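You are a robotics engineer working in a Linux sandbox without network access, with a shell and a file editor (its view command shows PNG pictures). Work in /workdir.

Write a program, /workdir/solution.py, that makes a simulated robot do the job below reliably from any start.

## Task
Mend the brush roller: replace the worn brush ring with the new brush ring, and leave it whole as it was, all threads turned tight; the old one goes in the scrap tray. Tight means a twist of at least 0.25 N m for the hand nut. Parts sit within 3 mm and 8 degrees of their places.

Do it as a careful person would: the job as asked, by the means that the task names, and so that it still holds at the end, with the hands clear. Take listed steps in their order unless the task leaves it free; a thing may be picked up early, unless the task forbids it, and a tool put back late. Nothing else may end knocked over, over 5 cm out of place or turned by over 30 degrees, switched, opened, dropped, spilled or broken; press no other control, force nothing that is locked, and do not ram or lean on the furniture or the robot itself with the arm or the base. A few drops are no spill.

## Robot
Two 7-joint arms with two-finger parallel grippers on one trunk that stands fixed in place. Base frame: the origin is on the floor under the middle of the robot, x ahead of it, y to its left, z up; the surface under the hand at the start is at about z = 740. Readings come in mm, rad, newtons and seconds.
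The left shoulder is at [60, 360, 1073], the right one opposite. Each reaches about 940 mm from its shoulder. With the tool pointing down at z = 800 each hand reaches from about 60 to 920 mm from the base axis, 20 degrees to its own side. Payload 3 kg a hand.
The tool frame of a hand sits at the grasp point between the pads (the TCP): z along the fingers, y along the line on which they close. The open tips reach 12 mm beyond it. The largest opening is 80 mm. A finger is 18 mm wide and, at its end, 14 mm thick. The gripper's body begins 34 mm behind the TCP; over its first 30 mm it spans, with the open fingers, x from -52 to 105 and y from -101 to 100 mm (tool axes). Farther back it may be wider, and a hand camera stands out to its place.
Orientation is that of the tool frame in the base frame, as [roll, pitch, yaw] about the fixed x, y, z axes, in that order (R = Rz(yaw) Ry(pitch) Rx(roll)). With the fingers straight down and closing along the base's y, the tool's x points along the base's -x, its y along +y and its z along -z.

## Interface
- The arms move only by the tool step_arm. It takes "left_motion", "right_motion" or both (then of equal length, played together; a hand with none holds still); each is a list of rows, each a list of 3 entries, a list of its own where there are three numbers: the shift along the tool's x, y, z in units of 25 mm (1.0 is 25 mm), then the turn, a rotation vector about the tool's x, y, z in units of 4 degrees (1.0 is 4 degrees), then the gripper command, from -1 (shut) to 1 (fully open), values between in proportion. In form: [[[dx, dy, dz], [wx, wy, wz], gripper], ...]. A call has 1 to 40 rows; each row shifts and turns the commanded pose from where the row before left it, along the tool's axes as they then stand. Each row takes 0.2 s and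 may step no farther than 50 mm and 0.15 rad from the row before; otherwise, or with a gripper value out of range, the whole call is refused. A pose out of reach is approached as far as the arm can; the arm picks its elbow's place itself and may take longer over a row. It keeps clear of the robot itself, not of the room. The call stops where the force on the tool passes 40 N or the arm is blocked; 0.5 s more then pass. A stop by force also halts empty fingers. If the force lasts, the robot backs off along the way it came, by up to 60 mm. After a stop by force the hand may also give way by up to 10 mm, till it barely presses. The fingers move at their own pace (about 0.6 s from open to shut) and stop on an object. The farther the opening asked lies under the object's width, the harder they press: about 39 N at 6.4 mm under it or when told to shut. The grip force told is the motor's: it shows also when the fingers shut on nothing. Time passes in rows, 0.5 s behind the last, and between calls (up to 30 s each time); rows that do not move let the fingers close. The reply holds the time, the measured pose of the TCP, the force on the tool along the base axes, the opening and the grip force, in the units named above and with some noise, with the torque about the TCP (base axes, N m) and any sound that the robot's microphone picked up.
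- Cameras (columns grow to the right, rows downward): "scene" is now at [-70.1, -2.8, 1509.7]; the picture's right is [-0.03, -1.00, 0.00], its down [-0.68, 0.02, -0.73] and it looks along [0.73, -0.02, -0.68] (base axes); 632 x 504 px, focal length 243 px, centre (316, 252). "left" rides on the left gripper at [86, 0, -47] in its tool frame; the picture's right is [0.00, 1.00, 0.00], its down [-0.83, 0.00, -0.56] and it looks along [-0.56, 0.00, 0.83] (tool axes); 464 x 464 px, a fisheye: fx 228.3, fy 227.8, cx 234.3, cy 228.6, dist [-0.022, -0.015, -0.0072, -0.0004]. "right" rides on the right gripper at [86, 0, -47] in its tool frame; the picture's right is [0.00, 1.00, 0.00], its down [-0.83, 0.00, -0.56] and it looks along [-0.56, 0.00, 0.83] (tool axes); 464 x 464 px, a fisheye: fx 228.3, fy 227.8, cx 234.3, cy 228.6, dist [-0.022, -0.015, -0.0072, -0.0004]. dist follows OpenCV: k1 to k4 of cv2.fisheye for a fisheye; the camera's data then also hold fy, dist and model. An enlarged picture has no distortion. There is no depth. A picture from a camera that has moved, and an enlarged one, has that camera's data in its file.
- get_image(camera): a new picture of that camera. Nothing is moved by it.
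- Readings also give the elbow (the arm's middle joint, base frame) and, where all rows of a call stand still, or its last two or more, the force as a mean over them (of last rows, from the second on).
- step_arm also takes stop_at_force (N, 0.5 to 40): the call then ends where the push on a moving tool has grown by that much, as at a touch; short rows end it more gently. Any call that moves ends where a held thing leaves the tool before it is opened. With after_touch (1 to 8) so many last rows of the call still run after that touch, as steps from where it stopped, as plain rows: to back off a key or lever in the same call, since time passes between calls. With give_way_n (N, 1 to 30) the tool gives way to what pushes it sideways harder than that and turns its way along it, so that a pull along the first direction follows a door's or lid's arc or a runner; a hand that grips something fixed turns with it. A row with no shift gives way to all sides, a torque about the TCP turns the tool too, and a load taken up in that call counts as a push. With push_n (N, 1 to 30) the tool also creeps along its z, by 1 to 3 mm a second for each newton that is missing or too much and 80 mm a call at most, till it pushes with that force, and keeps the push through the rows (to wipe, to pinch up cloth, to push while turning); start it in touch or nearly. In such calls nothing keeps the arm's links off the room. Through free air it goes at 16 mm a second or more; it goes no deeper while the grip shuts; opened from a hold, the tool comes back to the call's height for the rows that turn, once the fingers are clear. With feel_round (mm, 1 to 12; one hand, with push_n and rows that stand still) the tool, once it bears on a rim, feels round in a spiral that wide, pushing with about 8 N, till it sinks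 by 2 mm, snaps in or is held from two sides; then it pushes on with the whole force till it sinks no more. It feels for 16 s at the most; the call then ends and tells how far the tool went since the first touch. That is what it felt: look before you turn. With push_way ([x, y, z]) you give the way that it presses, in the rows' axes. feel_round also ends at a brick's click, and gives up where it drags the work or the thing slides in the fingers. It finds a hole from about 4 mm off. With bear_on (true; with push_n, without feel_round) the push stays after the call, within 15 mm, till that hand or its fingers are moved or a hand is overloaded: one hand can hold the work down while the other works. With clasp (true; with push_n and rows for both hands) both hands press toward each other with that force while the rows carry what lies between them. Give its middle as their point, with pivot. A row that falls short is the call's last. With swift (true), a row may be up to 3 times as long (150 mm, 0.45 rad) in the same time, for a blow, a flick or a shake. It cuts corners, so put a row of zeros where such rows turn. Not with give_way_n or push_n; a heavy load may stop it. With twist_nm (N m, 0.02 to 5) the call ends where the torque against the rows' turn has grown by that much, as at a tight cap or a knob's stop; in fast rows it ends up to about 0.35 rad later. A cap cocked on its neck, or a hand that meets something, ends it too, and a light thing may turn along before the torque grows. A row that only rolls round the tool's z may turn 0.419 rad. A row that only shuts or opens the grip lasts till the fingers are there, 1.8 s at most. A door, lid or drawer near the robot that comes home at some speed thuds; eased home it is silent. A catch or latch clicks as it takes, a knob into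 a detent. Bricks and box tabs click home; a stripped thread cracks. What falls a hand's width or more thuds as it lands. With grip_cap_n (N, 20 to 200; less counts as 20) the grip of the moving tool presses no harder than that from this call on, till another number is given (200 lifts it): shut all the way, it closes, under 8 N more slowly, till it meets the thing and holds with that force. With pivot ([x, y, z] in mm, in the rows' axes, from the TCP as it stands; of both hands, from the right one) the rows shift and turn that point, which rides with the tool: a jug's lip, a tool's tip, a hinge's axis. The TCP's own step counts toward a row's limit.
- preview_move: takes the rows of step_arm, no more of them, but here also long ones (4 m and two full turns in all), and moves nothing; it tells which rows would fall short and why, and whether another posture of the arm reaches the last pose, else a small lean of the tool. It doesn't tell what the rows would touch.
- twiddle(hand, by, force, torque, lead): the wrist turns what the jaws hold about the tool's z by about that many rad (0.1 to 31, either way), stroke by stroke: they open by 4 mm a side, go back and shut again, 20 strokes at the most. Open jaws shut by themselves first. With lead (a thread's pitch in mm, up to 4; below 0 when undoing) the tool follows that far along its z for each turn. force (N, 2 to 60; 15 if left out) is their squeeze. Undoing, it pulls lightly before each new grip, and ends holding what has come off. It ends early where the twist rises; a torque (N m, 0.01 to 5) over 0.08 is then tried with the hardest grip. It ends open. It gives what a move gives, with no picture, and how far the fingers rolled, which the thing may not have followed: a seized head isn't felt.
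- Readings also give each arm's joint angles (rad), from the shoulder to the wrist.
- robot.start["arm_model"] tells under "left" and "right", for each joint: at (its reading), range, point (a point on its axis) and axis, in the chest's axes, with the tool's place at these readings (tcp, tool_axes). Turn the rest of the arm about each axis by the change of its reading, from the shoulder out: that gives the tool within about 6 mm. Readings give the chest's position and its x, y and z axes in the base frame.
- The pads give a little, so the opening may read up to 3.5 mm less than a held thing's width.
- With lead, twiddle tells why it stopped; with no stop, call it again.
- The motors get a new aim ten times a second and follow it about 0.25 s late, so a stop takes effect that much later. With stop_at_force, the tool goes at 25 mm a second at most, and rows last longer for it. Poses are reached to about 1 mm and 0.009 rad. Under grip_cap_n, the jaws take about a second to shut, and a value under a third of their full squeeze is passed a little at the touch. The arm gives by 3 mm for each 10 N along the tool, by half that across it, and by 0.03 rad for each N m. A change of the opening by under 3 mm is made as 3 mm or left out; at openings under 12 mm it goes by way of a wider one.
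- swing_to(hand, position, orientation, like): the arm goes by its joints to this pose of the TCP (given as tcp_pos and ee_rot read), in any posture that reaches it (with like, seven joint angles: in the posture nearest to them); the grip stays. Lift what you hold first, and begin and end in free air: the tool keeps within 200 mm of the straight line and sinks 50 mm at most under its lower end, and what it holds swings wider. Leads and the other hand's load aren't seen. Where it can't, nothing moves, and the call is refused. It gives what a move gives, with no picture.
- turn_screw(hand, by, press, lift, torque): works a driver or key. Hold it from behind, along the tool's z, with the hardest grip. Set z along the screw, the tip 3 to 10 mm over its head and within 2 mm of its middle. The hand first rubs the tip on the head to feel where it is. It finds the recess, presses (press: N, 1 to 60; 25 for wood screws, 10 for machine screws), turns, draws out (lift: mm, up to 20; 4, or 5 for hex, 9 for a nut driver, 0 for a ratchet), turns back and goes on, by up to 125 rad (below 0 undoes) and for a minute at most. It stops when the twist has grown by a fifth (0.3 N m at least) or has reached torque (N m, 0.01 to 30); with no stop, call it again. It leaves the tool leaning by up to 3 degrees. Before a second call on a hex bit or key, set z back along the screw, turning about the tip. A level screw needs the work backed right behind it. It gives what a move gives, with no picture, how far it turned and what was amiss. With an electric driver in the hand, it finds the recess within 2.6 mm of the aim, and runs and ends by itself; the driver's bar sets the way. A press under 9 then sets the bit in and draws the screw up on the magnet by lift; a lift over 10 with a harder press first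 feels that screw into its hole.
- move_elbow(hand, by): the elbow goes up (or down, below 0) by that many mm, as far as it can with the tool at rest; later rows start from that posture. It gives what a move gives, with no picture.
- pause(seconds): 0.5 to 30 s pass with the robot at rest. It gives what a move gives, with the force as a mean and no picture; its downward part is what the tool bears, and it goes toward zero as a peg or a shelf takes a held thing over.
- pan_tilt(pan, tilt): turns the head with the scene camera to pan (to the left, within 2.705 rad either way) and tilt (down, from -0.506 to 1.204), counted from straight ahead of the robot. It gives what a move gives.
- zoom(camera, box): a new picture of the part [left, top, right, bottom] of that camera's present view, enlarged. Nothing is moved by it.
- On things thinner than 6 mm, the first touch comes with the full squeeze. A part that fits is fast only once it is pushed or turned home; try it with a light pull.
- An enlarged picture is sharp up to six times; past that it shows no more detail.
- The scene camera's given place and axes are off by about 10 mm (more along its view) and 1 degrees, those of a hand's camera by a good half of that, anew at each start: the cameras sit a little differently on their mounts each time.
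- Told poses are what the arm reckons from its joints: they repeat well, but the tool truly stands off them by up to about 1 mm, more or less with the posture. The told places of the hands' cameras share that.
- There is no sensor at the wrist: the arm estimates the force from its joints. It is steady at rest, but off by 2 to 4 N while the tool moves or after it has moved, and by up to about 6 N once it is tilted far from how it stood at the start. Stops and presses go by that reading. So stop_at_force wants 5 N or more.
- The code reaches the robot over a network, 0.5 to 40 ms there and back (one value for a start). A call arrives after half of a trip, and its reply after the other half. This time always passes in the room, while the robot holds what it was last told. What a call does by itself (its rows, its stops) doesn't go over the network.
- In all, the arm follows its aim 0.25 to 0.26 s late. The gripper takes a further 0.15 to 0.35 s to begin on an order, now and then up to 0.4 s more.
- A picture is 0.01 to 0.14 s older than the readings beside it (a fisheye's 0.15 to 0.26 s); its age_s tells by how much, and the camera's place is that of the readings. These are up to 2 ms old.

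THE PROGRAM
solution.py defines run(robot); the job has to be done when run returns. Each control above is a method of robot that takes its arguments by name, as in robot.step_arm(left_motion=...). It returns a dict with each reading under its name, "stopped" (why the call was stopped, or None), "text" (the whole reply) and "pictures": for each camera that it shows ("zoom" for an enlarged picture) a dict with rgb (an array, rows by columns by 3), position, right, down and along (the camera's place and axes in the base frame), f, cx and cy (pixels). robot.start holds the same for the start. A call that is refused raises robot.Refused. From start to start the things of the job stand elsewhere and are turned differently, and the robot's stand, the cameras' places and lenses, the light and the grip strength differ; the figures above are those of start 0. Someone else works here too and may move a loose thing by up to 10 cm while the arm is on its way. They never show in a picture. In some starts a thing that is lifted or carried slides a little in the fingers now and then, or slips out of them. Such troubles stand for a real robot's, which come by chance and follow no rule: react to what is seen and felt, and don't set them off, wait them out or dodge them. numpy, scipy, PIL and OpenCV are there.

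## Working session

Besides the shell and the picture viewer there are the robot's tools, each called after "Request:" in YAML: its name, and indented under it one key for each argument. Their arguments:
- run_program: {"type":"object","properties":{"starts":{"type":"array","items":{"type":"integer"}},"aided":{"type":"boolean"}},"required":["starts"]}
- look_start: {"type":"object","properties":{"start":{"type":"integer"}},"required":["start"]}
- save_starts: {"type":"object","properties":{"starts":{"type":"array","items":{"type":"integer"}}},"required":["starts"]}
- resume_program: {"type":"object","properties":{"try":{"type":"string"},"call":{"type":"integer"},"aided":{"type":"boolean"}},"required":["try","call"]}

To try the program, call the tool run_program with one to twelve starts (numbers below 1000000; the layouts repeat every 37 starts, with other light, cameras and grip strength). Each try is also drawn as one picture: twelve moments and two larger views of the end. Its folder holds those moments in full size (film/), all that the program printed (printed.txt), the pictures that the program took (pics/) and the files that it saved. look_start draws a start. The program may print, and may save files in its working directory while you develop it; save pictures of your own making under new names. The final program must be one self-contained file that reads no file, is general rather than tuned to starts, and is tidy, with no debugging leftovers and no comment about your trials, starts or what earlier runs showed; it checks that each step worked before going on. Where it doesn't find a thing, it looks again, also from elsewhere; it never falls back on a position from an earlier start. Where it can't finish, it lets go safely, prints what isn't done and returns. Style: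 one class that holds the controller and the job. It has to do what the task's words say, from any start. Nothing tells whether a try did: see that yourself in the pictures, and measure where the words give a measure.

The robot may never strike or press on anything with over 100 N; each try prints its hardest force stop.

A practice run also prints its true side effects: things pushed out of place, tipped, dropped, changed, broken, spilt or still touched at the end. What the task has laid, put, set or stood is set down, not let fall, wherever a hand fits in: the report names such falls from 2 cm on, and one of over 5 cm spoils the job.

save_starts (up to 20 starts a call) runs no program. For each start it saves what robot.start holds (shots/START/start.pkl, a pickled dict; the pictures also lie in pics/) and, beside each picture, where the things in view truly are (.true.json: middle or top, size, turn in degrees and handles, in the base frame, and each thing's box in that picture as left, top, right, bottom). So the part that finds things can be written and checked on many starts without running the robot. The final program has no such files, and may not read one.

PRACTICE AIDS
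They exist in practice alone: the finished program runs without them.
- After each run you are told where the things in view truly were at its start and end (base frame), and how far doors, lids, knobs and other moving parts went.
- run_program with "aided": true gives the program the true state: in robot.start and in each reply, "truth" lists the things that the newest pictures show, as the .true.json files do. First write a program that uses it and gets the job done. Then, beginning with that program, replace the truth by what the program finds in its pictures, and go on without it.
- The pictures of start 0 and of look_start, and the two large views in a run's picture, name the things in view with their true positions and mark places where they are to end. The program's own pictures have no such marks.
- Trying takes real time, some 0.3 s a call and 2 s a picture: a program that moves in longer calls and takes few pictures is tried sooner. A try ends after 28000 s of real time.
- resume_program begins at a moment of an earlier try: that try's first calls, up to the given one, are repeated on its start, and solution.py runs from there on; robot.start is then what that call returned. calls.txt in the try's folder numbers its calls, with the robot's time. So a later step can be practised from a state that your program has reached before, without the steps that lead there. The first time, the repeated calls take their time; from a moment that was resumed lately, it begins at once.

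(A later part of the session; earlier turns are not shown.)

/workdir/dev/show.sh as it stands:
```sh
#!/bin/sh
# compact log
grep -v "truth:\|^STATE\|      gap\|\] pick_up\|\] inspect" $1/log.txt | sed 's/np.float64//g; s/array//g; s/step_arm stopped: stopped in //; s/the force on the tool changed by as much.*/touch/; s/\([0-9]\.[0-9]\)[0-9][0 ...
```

```bash
cd /workdir && sh dev/show.sh runs/066_start101 200 > /tmp/a.txt; grep -n -B14 -A12 -E "40 N|passed|force on the tool (was|passed)|blocked" /tmp/a.txt | head -90; grep -E "stopped" runs/066_start101/log.txt | grep -v "changed by as much" | cut -c1-220
```

```text
199- -> [495.1 -20.5 751.6] yaw 0.0 tilt [-1. 0.6] score 0.87 ERR [ 0.1 0.5 -0.4] yawerr 0.0 truetilt 0 cpu 0.1 share 1.00
200- -> True cpu 0.2
201-[313 t=758] put_on spacer
202-[317 t=774] sight right spacer [495.1 -20.5 750.8]
203- -> [493.7 -21.6 750.8] yaw 0.0 tilt [0. 0.] score 0.91 ERR [-1.3 -0.6 -1.2] yawerr 0.0 truetilt 0 cpu 0.1 share 1.00
204-[318 t=774] grasp spacer right 120.0 0
205-[323 t=782] park right
206-[323 t=782] set_down [437.6 -40. 750.8] right 180.0 0.0
207- [327 t=792] row 8 (right hand): touch
208-[330 t=796] sight right spacer [437.6 -40. 750.8]
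209- -> [436.2 -40.2 750.8] yaw 0.0 tilt [0. 0.] score 0.85 ERR [-0.8 -0.2 -1.2] yawerr 0.0 truetilt 0 cpu 0.1 share 1.00
210-[335 t=812] sight left spacer [436.2 -40.2 750.8]
211- -> [437. -39.7 750.8] yaw 0.0 tilt [0. 0.] score 0.93 ERR [-0. 0.3 -1.2] yawerr 0.0 truetilt 0 cpu 0.1 share 1.00
212-[336 t=812] grasp spacer left -90.0 50
213: [340 t=819] row 14 (left hand): the force on the tool passed its limit at 40 N (the readings are from after the stop); the commanded pose is now the measured one
214-[341 t=820] slide_on spacer
215-[341 t=820] line_up spacer
216-[343 t=826] sight left spacer [697.7 40.4 999.5] 10 xyzwt
217- -> [ 698.6 40.1 1000.9] yaw 0.0 tilt [0.3 0.3] score 0.83 ERR [ 0.6 0.1 -0.1] yawerr 0.0 truetilt 1 cpu 0.1 share 1.00
218- [348 t=838] row 6 (left hand): touch
219-[349 t=840] find_on_shaft spacer
220-[351 t=843] sight left spacer [697.7 40.4 860.8] 6 xyzw
221- -> [697.6 41.1 862.1] yaw 0.0 tilt [0. 0.] score 0.57 ERR [0.6 0.1 0.1] yawerr 0.0 truetilt 0 cpu 0.1 share 0.84
222-[352 t=843] put_on top ring
223-[354 t=848] sight left top ring [477.6 219.4 770.8]
224- -> [477.4 219.1 770.8] yaw -0.1 tilt [0. 0.] score 0.92 ERR [ 0.4 0.1 -1.2] yawerr -0.1 truetilt 0 cpu 0.3 share 1.00
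225-[355 t=848] grasp top ring left -90.1 55
   [37 t=258] twiddle stopped: it has come off its thread and is still held
   [135 t=435] step_arm stopped: stopped in row 5 (left hand): the held thing left the tool; the commanded pose is now the measured one
   [253 t=662] step_arm stopped: stopped in row 10 (left hand): the held thing left the tool; the commanded pose is now the measured one
   [305 t=747] step_arm stopped: stopped in row 5 (left hand): the held thing left the tool; the commanded pose is now the measured one
   [340 t=819] step_arm stopped: stopped in row 14 (left hand): the force on the tool passed its limit at 40 N (the readings are from after the stop); the commanded pose is now the measured one
   [361 t=859] step_arm stopped: stopped in row 9 (left hand): the held thing left the tool; the commanded pose is now the measured one
   [446 t=1163] twiddle stopped: the twist at the wrist rose to the torque asked for
```

```bash
cd /workdir && sh dev/show.sh runs/066_start103 200 > /tmp/a.txt; grep -n -B22 -A40 -E "PRINT trying again: something" /tmp/a.txt | head -100; echo; sh dev/show.sh runs/066_start105 200 | grep -B10 -A12 "PRINT trying"; for s in 066_start96 066_start99 062_start86 062_start94; do echo $s; sh dev/show.sh runs/$s 200 | grep -B7 -A4 "PRINT trying" | grep -E "grasp worn|candidates|->"; done
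```

```text
98-[205 t=560] fit_mount left [494.6 -99.2 763.1]
99- -> (([ 500.8, -109.2, 763.1]), ([0.]))
100-[205 t=560] fit_mount left [494.6 -99.2 763.1]
101- -> (([ 500.8, -109.2, 763.1]), ([0.]))
102-[205 t=560] calibrate left end disc [534.9 18.5 756.1]
103-[205 t=560] look_round left [534.9 18.5 756.1] 66
104- -> 10 views
105-[240 t=623] fit_mount left [534.9 18.5 756.1]
106- -> (([535.9, 17.3, 756.4]), ([0.2, 0.2, 0.1, 0.1, 0.1, 0.3, 0.1, 0.2, 0.1, 0.1]))
107-[240 t=623] fit_mount left [534.9 18.5 756.1]
108- -> (([535.9, 17.3, 756.4]), ([0.3, 0.2, 0.1, 0.1, 0.1, 0.3, 0.1, 0.2, 0.1, 0. ]))
109- -> [535.9 17.3 756.4] mount [-8.5 -3.5 0.4 -0.1 -0.3 -0.1] true (([536., 17., 756.]), -90.0, 0)
110-[243 t=637] sight left new ring [719.6 135.4 772.1]
111- -> None; true (([735., 130., 772.]), -77.0, 0)
112-[244 t=637] sight left new ring [719.6 135.4 772.1] 40
113- -> [735.8 130.6 772.1] yaw 13.5 tilt [0. 0.] score 0.75 ERR [0.8 0.6 0.1] yawerr 0.5 truetilt 0 cpu 0.7 share 0.95
114-[246 t=637] grasp new ring left -166.4 0
115-[251 t=647] park left
116-[251 t=647] set_down [ 395.6 -120. 772.1] left -179.3 0.0
117- [255 t=657] row 9 (left hand): touch
118- park TROUBLE something is in the way where the new ring was to go
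119- put_on TROUBLE something is in the way where the new ring was to go
120:PRINT trying again: something is in the way where the new ring was to go
121-[256 t=658] park left
122-[256 t=658] set_down [435.6 100. 772.1] left -179.3 0.0
123- [260 t=667] row 9 (left hand): touch
124-[263 t=671] sight left new ring [435.6 100. 772.1]
125- -> [436.1 99.8 772.1] yaw 1.8 tilt [0. 0.] score 0.74 ERR [1.1 0.8 0.1] yawerr 0.8 truetilt 0 cpu 0.4 share 0.98
126-[264 t=671] put_on new ring
127-[268 t=687] sight right new ring [436.1 99.8 772.1]
128- -> [433.9 100.5 772.1] yaw 1.5 tilt [0. 0.] score 0.92 ERR [-1.1 1.5 0.1] yawerr 0.5 truetilt 0 cpu 0.4 share 1.00
129-[269 t=687] grasp new ring right 90.9 62
130-[273 t=695] slide_on new ring
131-[273 t=695] line_up new ring
132-[275 t=701] sight right new ring [ 694.9 -108.3 999.4] 10 xyzwt
133- -> [ 693.7 -108.7 1000.8] yaw 0.1 tilt [-0.2 -0.2] score 0.73 ERR [-1.3 1.3 1.8] yawerr 0.1 truetilt 0 cpu 0.5 share 0.73
134- [280 t=714] row 7 (right hand): touch
135-[281 t=715] find_on_shaft new ring
136-[283 t=718] sight right new ring [ 695.5 -108.3 850.1] 6 xyzw
137- -> [ 696.2 -108.7 852.4] yaw -2.5 tilt [0. 0.] score 0.69 ERR [-0.8 1.3 2.4] yawerr -2.5 truetilt 0 cpu 0.3 share 1.00
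138-[284 t=718] put_on spacer
139-[286 t=724] sight right spacer [435.1 -19.4 752.1]
140- -> [435.2 -19.7 752.1] yaw 0.0 tilt [0. 0.] score 0.96 ERR [-0.8 1.3 0.1] yawerr 0.0 truetilt 0 cpu 0.1 share 0.68
141-[287 t=724] grasp spacer right 90.0 50
142- [291 t=730] row 11 (right hand): touch
143-[292 t=732] check_neighbours [435.2 -19.7 752.1]
144-[294 t=737] sight right hand nut [494.6 -99.2 763.1]
145- -> None; true (([ 429. , -109. , 762.5]), 89.0, 0)
146-[295 t=737] sight right sprocket [ 514.4 -181.4 760.1]
147- -> [ 515.5 -181.9 760.1] yaw 0.4 tilt [0. 0.] score 0.78 ERR [-0.5 1.1 0.1] yawerr 0.4 truetilt 0 cpu 0.2 share 1.00
148-[296 t=737] sight right end disc [534.9 18.5 756.1]
149- -> [535.1 18.4 756.1] yaw 0.0 tilt [0. 0.] score 0.77 ERR [-0.9 1.4 0.1] yawerr 0.0 truetilt 0 cpu 0.1 share 1.00
150- grasp TROUBLE the spacer was missed by the jaws
151- put_on TROUBLE the spacer was missed by the jaws
152-PRINT trying again: the spacer was missed by the jaws
153-[299 t=741] search hand nut [494.6 -99.2 763.1]
154-[300 t=743] candidates right hand nut [494.6 -99.2 763.1]
155- -> [([ 427.6, -108.2, 763.1]), ([ 428.6, -109.2, 751.6])] cpu 1.1
156-[301 t=743] examine hand nut [ 427.6 -108.2 763.1]
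157-[303 t=748] sight right hand nut [ 427.6 -108.2 763.1] 30 xyzwt
158- -> [ 427.5 -107.6 763.8] yaw -0.7 tilt [0.8 0.6] score 1.09 ERR [-1.5 1.4 1.3] yawerr 0.3 truetilt 0 cpu 0.2 share 1.00
159-[304 t=748] sight right upturned hand nut [ 427.6 -108.2 763.1] 30 xyzwt
160- -> None; true (([ 429. , -109. , 762.5]), 89.0, 0)

 SHORT Stance(hand='right', point=([ 696.9, -109.3, 1002.7]), heading=(89.8), lean=(50.1)) (30.0, None, 0.0) {} at [ 695.8 -108.9 998.8] 89.9 49.9 joints [-0.2, 0.4, 0.4, 1.7, 0.8, 0.9, 1.2] ['clock: 
[267 t=707] sight right spacer [ 696.5 -110.5 862.7] 6 xyzw
 -> [ 695.7 -110.1 865.6] yaw 0.0 tilt [0. 0.] score 0.48 ERR [-1.3 -0.1 3.6] yawerr 0.0 truetilt 0 cpu 0.1 share 0.93
[268 t=707] put_on top ring
[270 t=712] sight right top ring [416. -58.7 772.7]
 -> None; true (([ 391., -117., 772.]), -89.0, 0)
[271 t=712] sight right top ring [416. -58.7 772.7] 40
 -> None; true (([ 391., -117., 772.]), -89.0, 0)
 inspect TROUBLE the top ring is not where it lay
 put_on TROUBLE the top ring is not where it lay
PRINT trying again: the top ring is not where it lay
[276 t=718] search top ring [416. -58.7 772.7]
[278 t=723] candidates right top ring [416. -58.7 772.7]
 -> [([ 390. , -118.7, 772.7]), ([ 390. , -116.7, 772.7]), ([ 390. , -118.7, 756.7]), ([388. , -58.7, 756.7]), ([ 450. , -118.7, 756.7])] cpu 0.8
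[279 t=723] examine top ring [ 390. -118.7 772.7]
[281 t=728] sight right top ring [ 390. -118.7 772.7] 30 xyzwt
 -> [ 390.1 -118.5 771.4] yaw 1.3 tilt [0.2 0.4] score 1.01 ERR [-0.9 -1.5 -0.6] yawerr 0.3 truetilt 0 cpu 0.3 share 1.00
[282 t=728] sight right upturned top ring [ 390. -118.7 772.7] 30 xyzwt
 -> [ 390.9 -119.4 762.1] yaw 1.6 tilt [7. 6.5] score 0.61 ERR [-0.1 -2.4 -9.9] yawerr 0.6 truetilt 0 cpu 0.2 share 1.00
 -> True cpu 0.6
[283 t=728] put_on top ring
[285 t=732] sight right top ring [ 390.1 -118.5 772.7]
 -> [ 389.8 -118.3 772.7] yaw 1.7 tilt [0. 0.] score 0.85 ERR [-1.2 -1.3 0.7] yawerr 0.7 truetilt 0 cpu 0.3 share 1.00
066_start96
 -> [515.3 -78.5 760.2] yaw -0.5 tilt [0. 0.] score 0.80 ERR [0.3 1.5 0.2] yawerr -0.5 truetilt 0 cpu 0.2 share 1.00
 -> [ 475.2 -178.2 772.2] yaw -0.6 tilt [0. 0.] score 0.99 ERR [0.2 0.8 0.2] yawerr -0.6 truetilt 0 cpu 0.4 share 1.00
[167 t=505] candidates right worn ring [ 471.8 -319.2 772.2]
 -> [([ 397.8, -305.2, 772.2]), ([ 397.8, -305.2, 772.2]), ([ 395.8, -307.2, 756.2])] cpu 1.1
066_start99
 -> [446. 80.1 764. ] yaw -6.2 tilt [0. 0.] score 0.69 ERR [-0. 0.1 1.5] yawerr -0.2 truetilt 0 cpu 0.2 share 0.94
 -> [385.8 -0. 757. ] yaw 0.0 tilt [0. 0.] score 0.76 ERR [-0.2 -0. 1. ] yawerr 0.0 truetilt 0 cpu 0.1 share 1.00
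[204 t=583] candidates left worn ring [ 425. -120.9 773. ]
 -> [([ 357. , -137.9, 773. ]), ([ 357. , -137.9, 773. ]), ([ 355. , -138.9, 757. ]), ([275. , -72.9, 757. ])] cpu 0.8
062_start86
 -> [ 515.4 -120.7 760.1] yaw 0.8 tilt [0. 0.] score 0.92 ERR [-1.6 -1.7 0.1] yawerr 0.8 truetilt 0 cpu 0.2 share 1.00
 -> [ 456. -182.5 752.1] yaw 0.0 tilt [0. 0.] score 0.88 ERR [-1. -2.5 0.1] yawerr 0.0 truetilt 0 cpu 0.1 share 1.00
[162 t=488] candidates right worn ring [ 537.1 -260.7 772.1]
 -> [([ 523.1, -316.7, 772.1]), ([ 523.1, -314.7, 772.1]), ([ 517.1, -314.7, 756.1])] cpu 1.0
062_start94
 -> [599.4 98.8 763.1] yaw -0.6 tilt [0. 0.] score 0.81 ERR [ 0.4 -0.2 0.6] yawerr 0.4 truetilt 0 cpu 0.2 share 1.00
 -> [538.7 20.3 756.1] yaw 0.0 tilt [0. 0.] score 0.36 ERR [0.7 0.3 0.1] yawerr 0.0 truetilt 0 cpu 0.1 share 1.00
[191 t=568] candidates left worn ring [ 557.2 -120.9 772.1]
 -> [([510.2, -82.9, 772.1]), ([511.2, -83.9, 772.1]), ([507.2, -86.9, 756.1])] cpu 1.0
```

```bash
cd /workdir && wc -l dev/job.py && sed -n 1,420p dev/job.py
```

```text
1471 dev/job.py
"""Mend the washer brush roller: swap its worn brush ring for the new one.

The roller is a stack of parts on an upright hexagonal shaft, clamped by a hand nut. The parts
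above the worn ring are taken off one by one and laid on the bench, the worn ring goes to the
scrap tray, and the stack is built up again with the new ring.

The shaft stands far above the lower parts, so they are gripped with a leaning hand. Its camera
then looks down the bore of the held part, which is how part and shaft are lined up.

Lengths are in mm and angles in degrees. A hand's stance is its grip point, its heading (the
compass direction of its camera side) and its lean (from straight down toward that heading).
"""
from collections import namedtuple
from contextlib import suppress
from itertools import islice, product

import cv2
import numpy as np
from scipy.optimize import differential_evolution, least_squares, minimize

Kind = namedtuple("Kind", "height radius width bite offset lean period outline colour band solid")
Place = namedtuple("Place", "top yaw tilt score", defaults=(0.0, np.zeros(2), 0.0))
Hold = namedtuple("Hold", "name slant yaw")
Stance = namedtuple("Stance", "hand point heading lean")
View = namedtuple("View", "camera picture origin axes")


class Trouble(Exception):
    """A step did not work."""


def polygon(radii, angles, depth):
    """Evenly spaced points and tangents of a closed outline, depth below a part's top."""
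    angles = np.radians(angles)
    corners = np.column_stack([radii * np.cos(angles), radii * np.sin(angles)])
    corners = np.vstack([corners, corners[:1]])
    sides = np.diff(corners, axis=0)
    lengths = np.linalg.norm(sides, axis=1)
    starts = np.r_[0, np.cumsum(lengths)]
    along = np.arange(0.4, starts[-1], 0.8)
    side = np.searchsorted(starts, along) - 1
    tangents = sides[side] / lengths[side, None]
    return corners[side] + tangents * (along - starts[side])[:, None], tangents, depth


def circle(radius, depth=0.0, lobes=0.0):
    angles = np.arange(0, 360, 2.0)
    return polygon(radius * (1 + lobes * np.cos(np.radians(6 * angles))), angles, depth)


def hexagon(across_flats, depth=0.0):
    return polygon(across_flats / np.sqrt(3), np.arange(0, 360, 60.0), depth)


def teeth(depth):
    angles = (np.arange(0, 360, 30.0)[:, None] + [-10.5, -3.5, 3.5, 10.5]).ravel()
    return polygon(np.tile([23.7, 29.0, 29.0, 23.7], 12), angles, depth)


def brush_ring(lean, colour, bristles, hub):
    solid = [(21, 0, 10, hub), (27.5, 10, 11, hub), (46, 11, 31, bristles), (27.5, 31, 32, hub)]
    return Kind(32, 47, 41.2, 8.5, 0, lean, 60, [hexagon(20), circle(21), circle(27.5, 10)],
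                colour, (32, 42, 11), solid)


# width is what the jaws read on a part, bite how far they reach below its top, offset how far their
# middle is from its axis, and lean that of the hand which fits it. period is the turn after which it
# fits again (0 if round), band the radii and depth at which it shows its colour, and solid its shape
# as cylinders: radius, upper and lower depth, colour.
KINDS = {
    "hand nut": Kind(23, 22, 39.5, 13, 0, 0, 60,
                     [circle(5.35, 0, 0.08), circle(17.1, 0, 0.085), circle(19.95, 2, 0.085)],
                     "red", (8, 15, 0), [(20, 0, 15, "red"), (14, 15, 23, "brass")]),
    "sprocket": Kind(20, 29, 37.4, 9.5, 0, 50, 60, [hexagon(20), circle(19), teeth(14)],
                     "grey", (13, 17, 0), [(19, 0, 14, "grey"), (26.5, 14, 20, "grey")]),
    "end disc": Kind(16, 42, 37.6, 9, 0, 50, 0, [circle(11.6), circle(19), circle(42, 12)],
                     "grey", (24, 38, 12), [(19, 0, 12, "grey"), (42, 12, 16, "grey")]),
    "spacer": Kind(12, 25, 49, 8.5, 0, 50, 0, [circle(11.6, 1), circle(12.8), circle(25)],
                   "orange", (15, 23, 0), [(25, 0, 12, "orange")]),
    "top ring": brush_ring(55, "green", "green", "grey"),
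    "worn ring": brush_ring(62, "brown", "dark", "wood"),
    "new ring": brush_ring(62, "green", "green", "grey"),
    "shaft": Kind(0, 12, 0, 0, 0, 55, 60, [circle(4.1), hexagon(12.8, 20), hexagon(19.2, 26)],
                  None, None, None),
}
# The same parts lying on their heads. Those wider than the jaws are pinched between bore and rim.
UPTURNED = "upturned "
KINDS.update({UPTURNED + name: KINDS[name]._replace(**underside) for name, underside in {
    "hand nut": dict(width=27.5, bite=5, colour="brass", band=(7, 12, 0),
                     outline=[circle(5.8), circle(14), circle(19.95, 9.5, 0.085)]),
    "sprocket": dict(width=56, bite=8, band=(13, 22, 0), outline=[hexagon(20), teeth(0)]),
    "end disc": dict(width=34, bite=6, offset=24.7, lean=0, band=(16, 38, 0),
                     outline=[circle(11.6), circle(42)]),
    **{ring: dict(width=36, bite=4, offset=28.5, lean=35, band=(32, 42, 1),
                  outline=[hexagon(20), circle(27.5)])
       for ring in ("top ring", "worn ring", "new ring")}}.items()})
STACK = ["hand nut", "sprocket", "end disc", "top ring", "spacer", "worn ring"]

BENCH = 740.0            # first guess of the bench's height
NUT_TOP = 213.0          # heights over the bench
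STUD_TOP = 210.0
TRAVEL = 262.0
RING_HEIGHT = 32.0
PITCH = 1.5
NUT_TORQUE = 0.55
TRAY = (160.0, 150.0, 35.0)
TRAY_FLOOR = 4.0

SIDE = {"left": 1, "right": -1}
FINGER = 14.0            # thickness at the tip
GRIP_AHEAD = 4.0         # the grip point lies this far beyond the TCP
PAD_EDGE = np.array([[9.0, 8.5], [6.5, 11.0]])
HAND_BOXES = [((-19, 19), (-101, 101), (-105, -37)),
              ((-52, -29), (-18, 18), (-84, -47)),
              ((74, 110), (-15, 15), (-86, -53))]
FAST, STEADY, SLOW = 30.0, 5.0, 2.0     # mm a row
LEANS = (0, 20, 35, -20, 50, -35)
BOWS = (0.0, 0.2, 0.5, 0.9)
TRIES = 14
DRAG = 80.0
TOUCH = 8.0                             # N
VIEWPOINTS = [(310, 20, 70), (260, 15, 50), (240, 35, 90), (200, 0, 45), (200, -15, 110), (150, 20, 70),
              (130, 45, 110), (110, 35, 50), (90, 55, 55), (75, 62, 130)]     # heading, lean, height
CELL = 4.0                              # mm, of the maps of the bench
REACH = 1200.0                          # to either side


def rotation(vector):
    return cv2.Rodrigues(np.asarray(vector, float))[0]


def rotation_vector(matrix):
    return cv2.Rodrigues(matrix)[0].ravel()


def spin(yaw):
    return rotation([0, 0, np.radians(yaw)])


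def up(height):
    return np.array([0.0, 0.0, height])


def wrap(angle, period):
    return (angle + period / 2) % period - period / 2 if period else 0.0


def square(middle, half, step):
    """The points of a level grid round a point; its rows run along x."""
    ticks = np.arange(-round(half / step), round(half / step) + 1) * step
    return np.dstack(np.meshgrid(ticks, ticks, [0.0], indexing="ij")) + middle


def apart(points, point):
    """Level distances."""
    return np.linalg.norm(points[..., :2] - point[:2], axis=-1)


def other(hand):
    return "right" if hand == "left" else "left"


def tool_axes(heading, lean):
    return spin(heading) @ rotation([0, -np.radians(lean), 0]) @ np.diag([1.0, -1.0, -1.0])


def tool_pose(stance):
    axes = tool_axes(stance.heading, stance.lean)
    return stance.point - GRIP_AHEAD * axes[:, 2], axes


def raised(stance, by):
    return stance._replace(point=stance.point + up(by))


def drawn_aside(stance, by):
    """A stance shifted toward its arm's own side."""
    return stance._replace(point=stance.point + [0, by * SIDE[stance.hand], 0])


def at_height(stance, height):
    return stance._replace(point=np.r_[stance.point[:2], height])


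def between(start, goal, share, bow=0.0):
    """A stance on the way between two others; a bow bends that way to where the arm turns freely."""
    point, heading, lean = (a + share * (b - a) for a, b in zip(start[1:], goal[1:]))
    point[:2] += bow * np.sin(np.pi * share) * ([400, 250 * SIDE[goal.hand]] - point[:2])
    return Stance(goal.hand, point, heading, lean)


class BrushRollerJob:
    """The robot's controller, its sight, and the steps of the job."""

    def __init__(self, robot):
        self.robot = robot
        self.reading = robot.start
        self.opening = {hand: 80.0 for hand in SIDE}
        self.aim = {hand: self.measured_pose(hand) for hand in SIDE}
        self.mount_error = {camera: np.zeros(6) for camera in ("scene", "left", "right")}
        self.calibrated = set()
        self.rest_posture = {}
        self.mount = {}
        for hand in SIDE:
            view = self.view(hand, robot.start["pictures"][hand])
            position, axes = self.aim[hand]
            self.mount[hand] = axes.T @ (view.origin - position), axes.T @ view.axes
        self.bench = BENCH
        self.wood = {}
        self.scene_shift = np.zeros(3)
        self.lying = {}
        self.held = {}
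        self.lost = {}
        self.clutter = np.zeros((0, 4))
        self.stack = NUT_TOP
        self.shaft = self.nut_axis = self.tray = self.bare = self.worker = self.topmost = None

    # ------------------------------------------------------------------ motion

    def measured_pose(self, hand):
        roll, pitch, yaw = self.reading[hand + "_ee_rot"]
        axes = rotation([0, 0, yaw]) @ rotation([0, pitch, 0]) @ rotation([roll, 0, 0])
        return np.array(self.reading[hand + "_tcp_pos"], float), axes

    def stance(self, hand):
        """The stance that the hand was last told to take."""
        position, axes = self.aim[hand]
        heading = np.degrees(np.arctan2(axes[0, 1], -axes[1, 1]))
        middle = (np.degrees(self.reading[hand + "_joint angles"][6]) - 200) * SIDE[hand]
        lean = np.degrees(np.arctan2(axes[2, 0], -axes[2, 2]))
        return Stance(hand, position + GRIP_AHEAD * axes[:, 2],
                      middle + wrap(heading - middle, 360), lean)

    def gap(self, hand):
        return self.reading[hand + "_finger_gap"]

    def play(self, hand, steps, **options):
        """Plays (shift, turn) steps in the tool's axes; tells why the call stopped, if it did."""
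        grip = self.opening[hand] / 40 - 1
        rows = [[(shift / 25).tolist(), (np.degrees(turn) / 4).tolist(), grip]
                for shift, turn in steps]
        self.reading = self.robot.step_arm(**{hand + "_motion": rows}, **options)
        return self.reading["stopped"]

    def hold_still(self, hand, rows, **options):
        return self.play(hand, [(np.zeros(3), np.zeros(3))] * rows, **options)

    def move(self, goal, pace=FAST, guard=None, bow=0.0):
        """Moves to a stance; False if the hand was stopped or fell short."""
        hand, start = goal.hand, self.stance(goal.hand)
        way = [between(start, goal, share, bow).point for share in np.linspace(0, 1, 21)]
        length = 20 * np.linalg.norm(np.diff(way, axis=0), axis=1).max()
        rows = max(length / pace, np.hypot(goal.heading - start.heading, goal.lean - start.lean) / 5)
        shares = np.linspace(0, 1, int(rows) + 2 + 2 * (rows > 1 and pace > STEADY))[1:]
        if pace > STEADY:
            shares = (shares + (1 - np.cos(np.pi * shares)) / 2) / 2
        steps = []
        position, axes = self.aim[hand]
        for share in np.r_[shares, 1.0]:
            pose = tool_pose(between(start, goal, share, bow))
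            steps.append((axes.T @ (pose[0] - position), rotation_vector(axes.T @ pose[1])))
            position, axes = pose
        options = {"stop_at_force": guard} if guard else {}
        stopped = any(self.play(hand, steps[i:i + 40], **options) for i in range(0, len(steps), 40))
        now = self.measured_pose(hand)
        miss = max(np.linalg.norm(now[0] - position),
                   80 * np.linalg.norm(rotation_vector(axes.T @ now[1])))
        self.aim[hand] = now if stopped or miss > 1 else (position, axes)
        self.check_hold(hand)
        return not stopped and miss < 4

    def arrive(self, goal, pace=FAST, guard=None, bow=0.0):
        """Moves to a stance, and if that fails tries the rest of the way gently."""
        return self.move(goal, pace, guard, bow) or self.move(goal, STEADY, guard or 12)

    def go(self, goal, pace=FAST, guard=None, bow=0.0):
        if not self.arrive(goal, pace, guard, bow):
            raise Trouble(f"the {goal.hand} hand could not get to {goal.point.round()}")

    def rise(self, hand, height, pace=FAST, guard=None):
        now = self.stance(hand)
        if now.point[2] < height - 2:
            self.go(at_height(now, height), pace, guard)

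    def ceiling(self, *stances):
        """The height at which a hand passes over everything; it takes more if it leans far."""
        return self.bench + TRAVEL + 70 * any(not -40 < stance.lean < 75 for stance in stances)

    def travel(self, goal):
        """Goes up, across and down to a stance, no higher than what stands on the way asks for."""
        start = self.stance(goal.hand)
        height, ceiling = max(start.point[2], goal.point[2]), self.ceiling(start, goal)
        while height < ceiling and not self.way_is_clear(start, goal, height):
            height = min(height + 40, ceiling)
        self.rise(goal.hand, min(height, ceiling))
        across = at_height(goal, max(min(height, ceiling), goal.point[2]))
        bow = next((bow for bow in BOWS if self.posture(across, bow, True)), BOWS[-1])
        if not self.arrive(across, bow=bow):
            self.rise(goal.hand, ceiling)
            across = at_height(goal, max(ceiling, goal.point[2]))
            self.go(across, bow=BOWS[-1])
        if across.point[2] > goal.point[2]:
            self.go(goal)

    def set_jaws(self, hand, opening):
        if opening != self.opening[hand] or not opening:
            self.opening[hand] = float(opening)
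            self.hold_still(hand, 3)

    def retire(self, hand):
        """Takes a hand up and out to its own side, and unwinds its arm if that has got twisted."""
        side = SIDE[hand]
        rest = Stance(hand, np.array([400.0, 520 * side, self.bench + 400]), -180.0 * side, 0.0)
        if np.linalg.norm(self.stance(hand).point - rest.point) > 20:
            self.rise(hand, self.ceiling(self.stance(hand)))
            self.go(rest, bow=0.3)
        joints = self.reading[hand + "_joint angles"]
        plain = self.rest_posture.setdefault(hand, joints)
        if np.abs(np.subtract(joints, plain)).max() > 1:
            with suppress(self.robot.Refused):
                self.reading = self.robot.swing_to(hand=hand, position=self.reading[hand + "_tcp_pos"],
                                                   orientation=self.reading[hand + "_ee_rot"], like=plain)
                self.aim[hand] = self.measured_pose(hand)

    def check_hold(self, hand):
        """Notices when the part in a hand is gone."""
        hold = self.held.get(hand)
        if hold and (self.gap(hand) < KINDS[hold.name].width - 5
                     or "left the tool" in (self.reading["stopped"] or "")):
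            self.release(hand)
            self.lose(hold.name, self.stance(hand).point, "slipped out of the fingers")

    def lose(self, name, near, how):
        """Breaks off the step; the part is looked for before the next attempt."""
        self.lying.pop(name, None)
        self.lost[name.removeprefix(UPTURNED)] = near
        raise Trouble(f"the {name} {how}")

    # ------------------------------------------------------------------ reach and clearance

    def arm_at(self, hand, joints):
        """The tool's pose and each joint's point and axis, in the base frame."""
        model = self.robot.start["arm_model"][hand]
        turn = np.array(self.robot.start["chest axes"]).T
        shift = np.array(self.robot.start["chest position"], float)
        points, axes = [], []
        for point, axis, angle in zip(np.array(model["point"]), np.array(model["axis"]),
                                      joints - model["at"]):
            points.append(turn @ point + shift)
            axes.append(turn @ axis)
            turn = turn @ rotation(axis * angle)
            shift = points[-1] - turn @ point
        return (turn @ model["tcp"] + shift, turn @ np.array(model["tool_axes"]).T,
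                np.array(points), np.array(axes))

    def posture(self, goal, bow=0.0, all_the_way=False):
        """Joint points and axes with which the arm would take a stance; None if out of reach."""
        hand, start = goal.hand, self.stance(goal.hand)
        joints = np.array(self.reading[hand + "_joint angles"], float)
        low, high = np.array(self.robot.start["arm_model"][hand]["range"]).T + [[0.12], [-0.12]]
        low[3] = 0.6
        for share in np.linspace(0, 1, 13)[1:]:
            position, axes = tool_pose(between(start, goal, share, bow))
            for _ in range(20 if share == 1 else 6):
                at, turned, points, hinges = self.arm_at(hand, joints)
                error = np.r_[(position - at) / 300, rotation_vector(axes @ turned.T)]
                if np.linalg.norm(error) < (0.002 if share == 1 else 0.01):
                    break
                jacobian = np.vstack([np.cross(hinges, at - points).T / 300, hinges.T])
                change = jacobian.T @ np.linalg.solve(jacobian @ jacobian.T + 0.003 * np.eye(6), error)
                joints = np.clip(joints + np.clip(change, -0.3, 0.3), low, high)
            else:
                if all_the_way or share == 1:
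                    return None
        return points, hinges

    def obstacles(self, without=None):
        """What stands on the bench, as upright cylinders: x, y, radius, height of the top."""
        rows = [np.r_[place.top[:2], KINDS[name].radius, place.top[2]]
                for name, place in self.lying.items() if name != without]
        rows += [np.r_[self.shaft.top[:2], radius, self.bench + height] for radius, height in
                 ((68, 14), (48, min(self.stack, 172)), (30, self.stack), (12, NUT_TOP))]
        for along in np.linspace(-1, 1, 9):
            for wall in ((along, 1), (along, -1), (1, along), (-1, along)):
                offset = spin(self.tray.yaw)[:2, :2] @ np.multiply(wall, TRAY[:2]) / 2
                rows.append(np.r_[self.tray.top[:2] + offset, 8, self.bench + TRAY[2]])
        return np.vstack(rows + [self.clutter])

    def clearance(self, balls, obstacles):
        """The least distance from balls (x, y, z, radius) to the obstacles."""
        middle = balls[:, :2].mean(axis=0)
        near = obstacles[np.linalg.norm(obstacles[:, :2] - middle, axis=1) < 450]
        beside = np.linalg.norm(balls[:, None, :2] - near[:, :2], axis=2) - near[:, 2]
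        above = balls[:, 2:3] - near[:, 3]
        distance = np.hypot(np.maximum(beside, 0), np.maximum(above, 0)) - balls[:, 3:]
        return distance.min(initial=np.inf)

    def room_round(self, name, spot, obstacles):
        """How far a part lying at a spot would be from the obstacles."""
        return self.clearance(np.array([np.r_[spot[:2], 0, KINDS[name].radius]]), obstacles)

    def hand_balls(self, stance, opening):
        """The hand, its camera and the last link of the wrist as balls in the base frame."""
        balls = [(x, y, z, 0) for xs, ys, zs in HAND_BOXES for x in xs for z in zs
                 for y in np.linspace(*ys, int(ys[1] / 10) + 2)]
        balls += [(0, sign * (opening / 2 + out), z, 11)
                  for sign in (1, -1) for out, z in ((6, 2), (17, -25))]
        balls += [(0, 0, z, 48) for z in (-150, -200, -250)]
        balls = np.array(balls, float)
        position, axes = tool_pose(stance)
        balls[:, :3] = balls[:, :3] @ axes.T + position
        return balls

    def way_is_clear(self, start, goal, height):
        """Whether a hand and what it holds can cross from one stance to another at a height."""
        hold = self.held.get(goal.hand)
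        obstacles = self.obstacles()
        turns_far = abs(goal.heading - start.heading) + abs(goal.lean - start.lean) > 70
        if turns_far and not hold:
            return False
```

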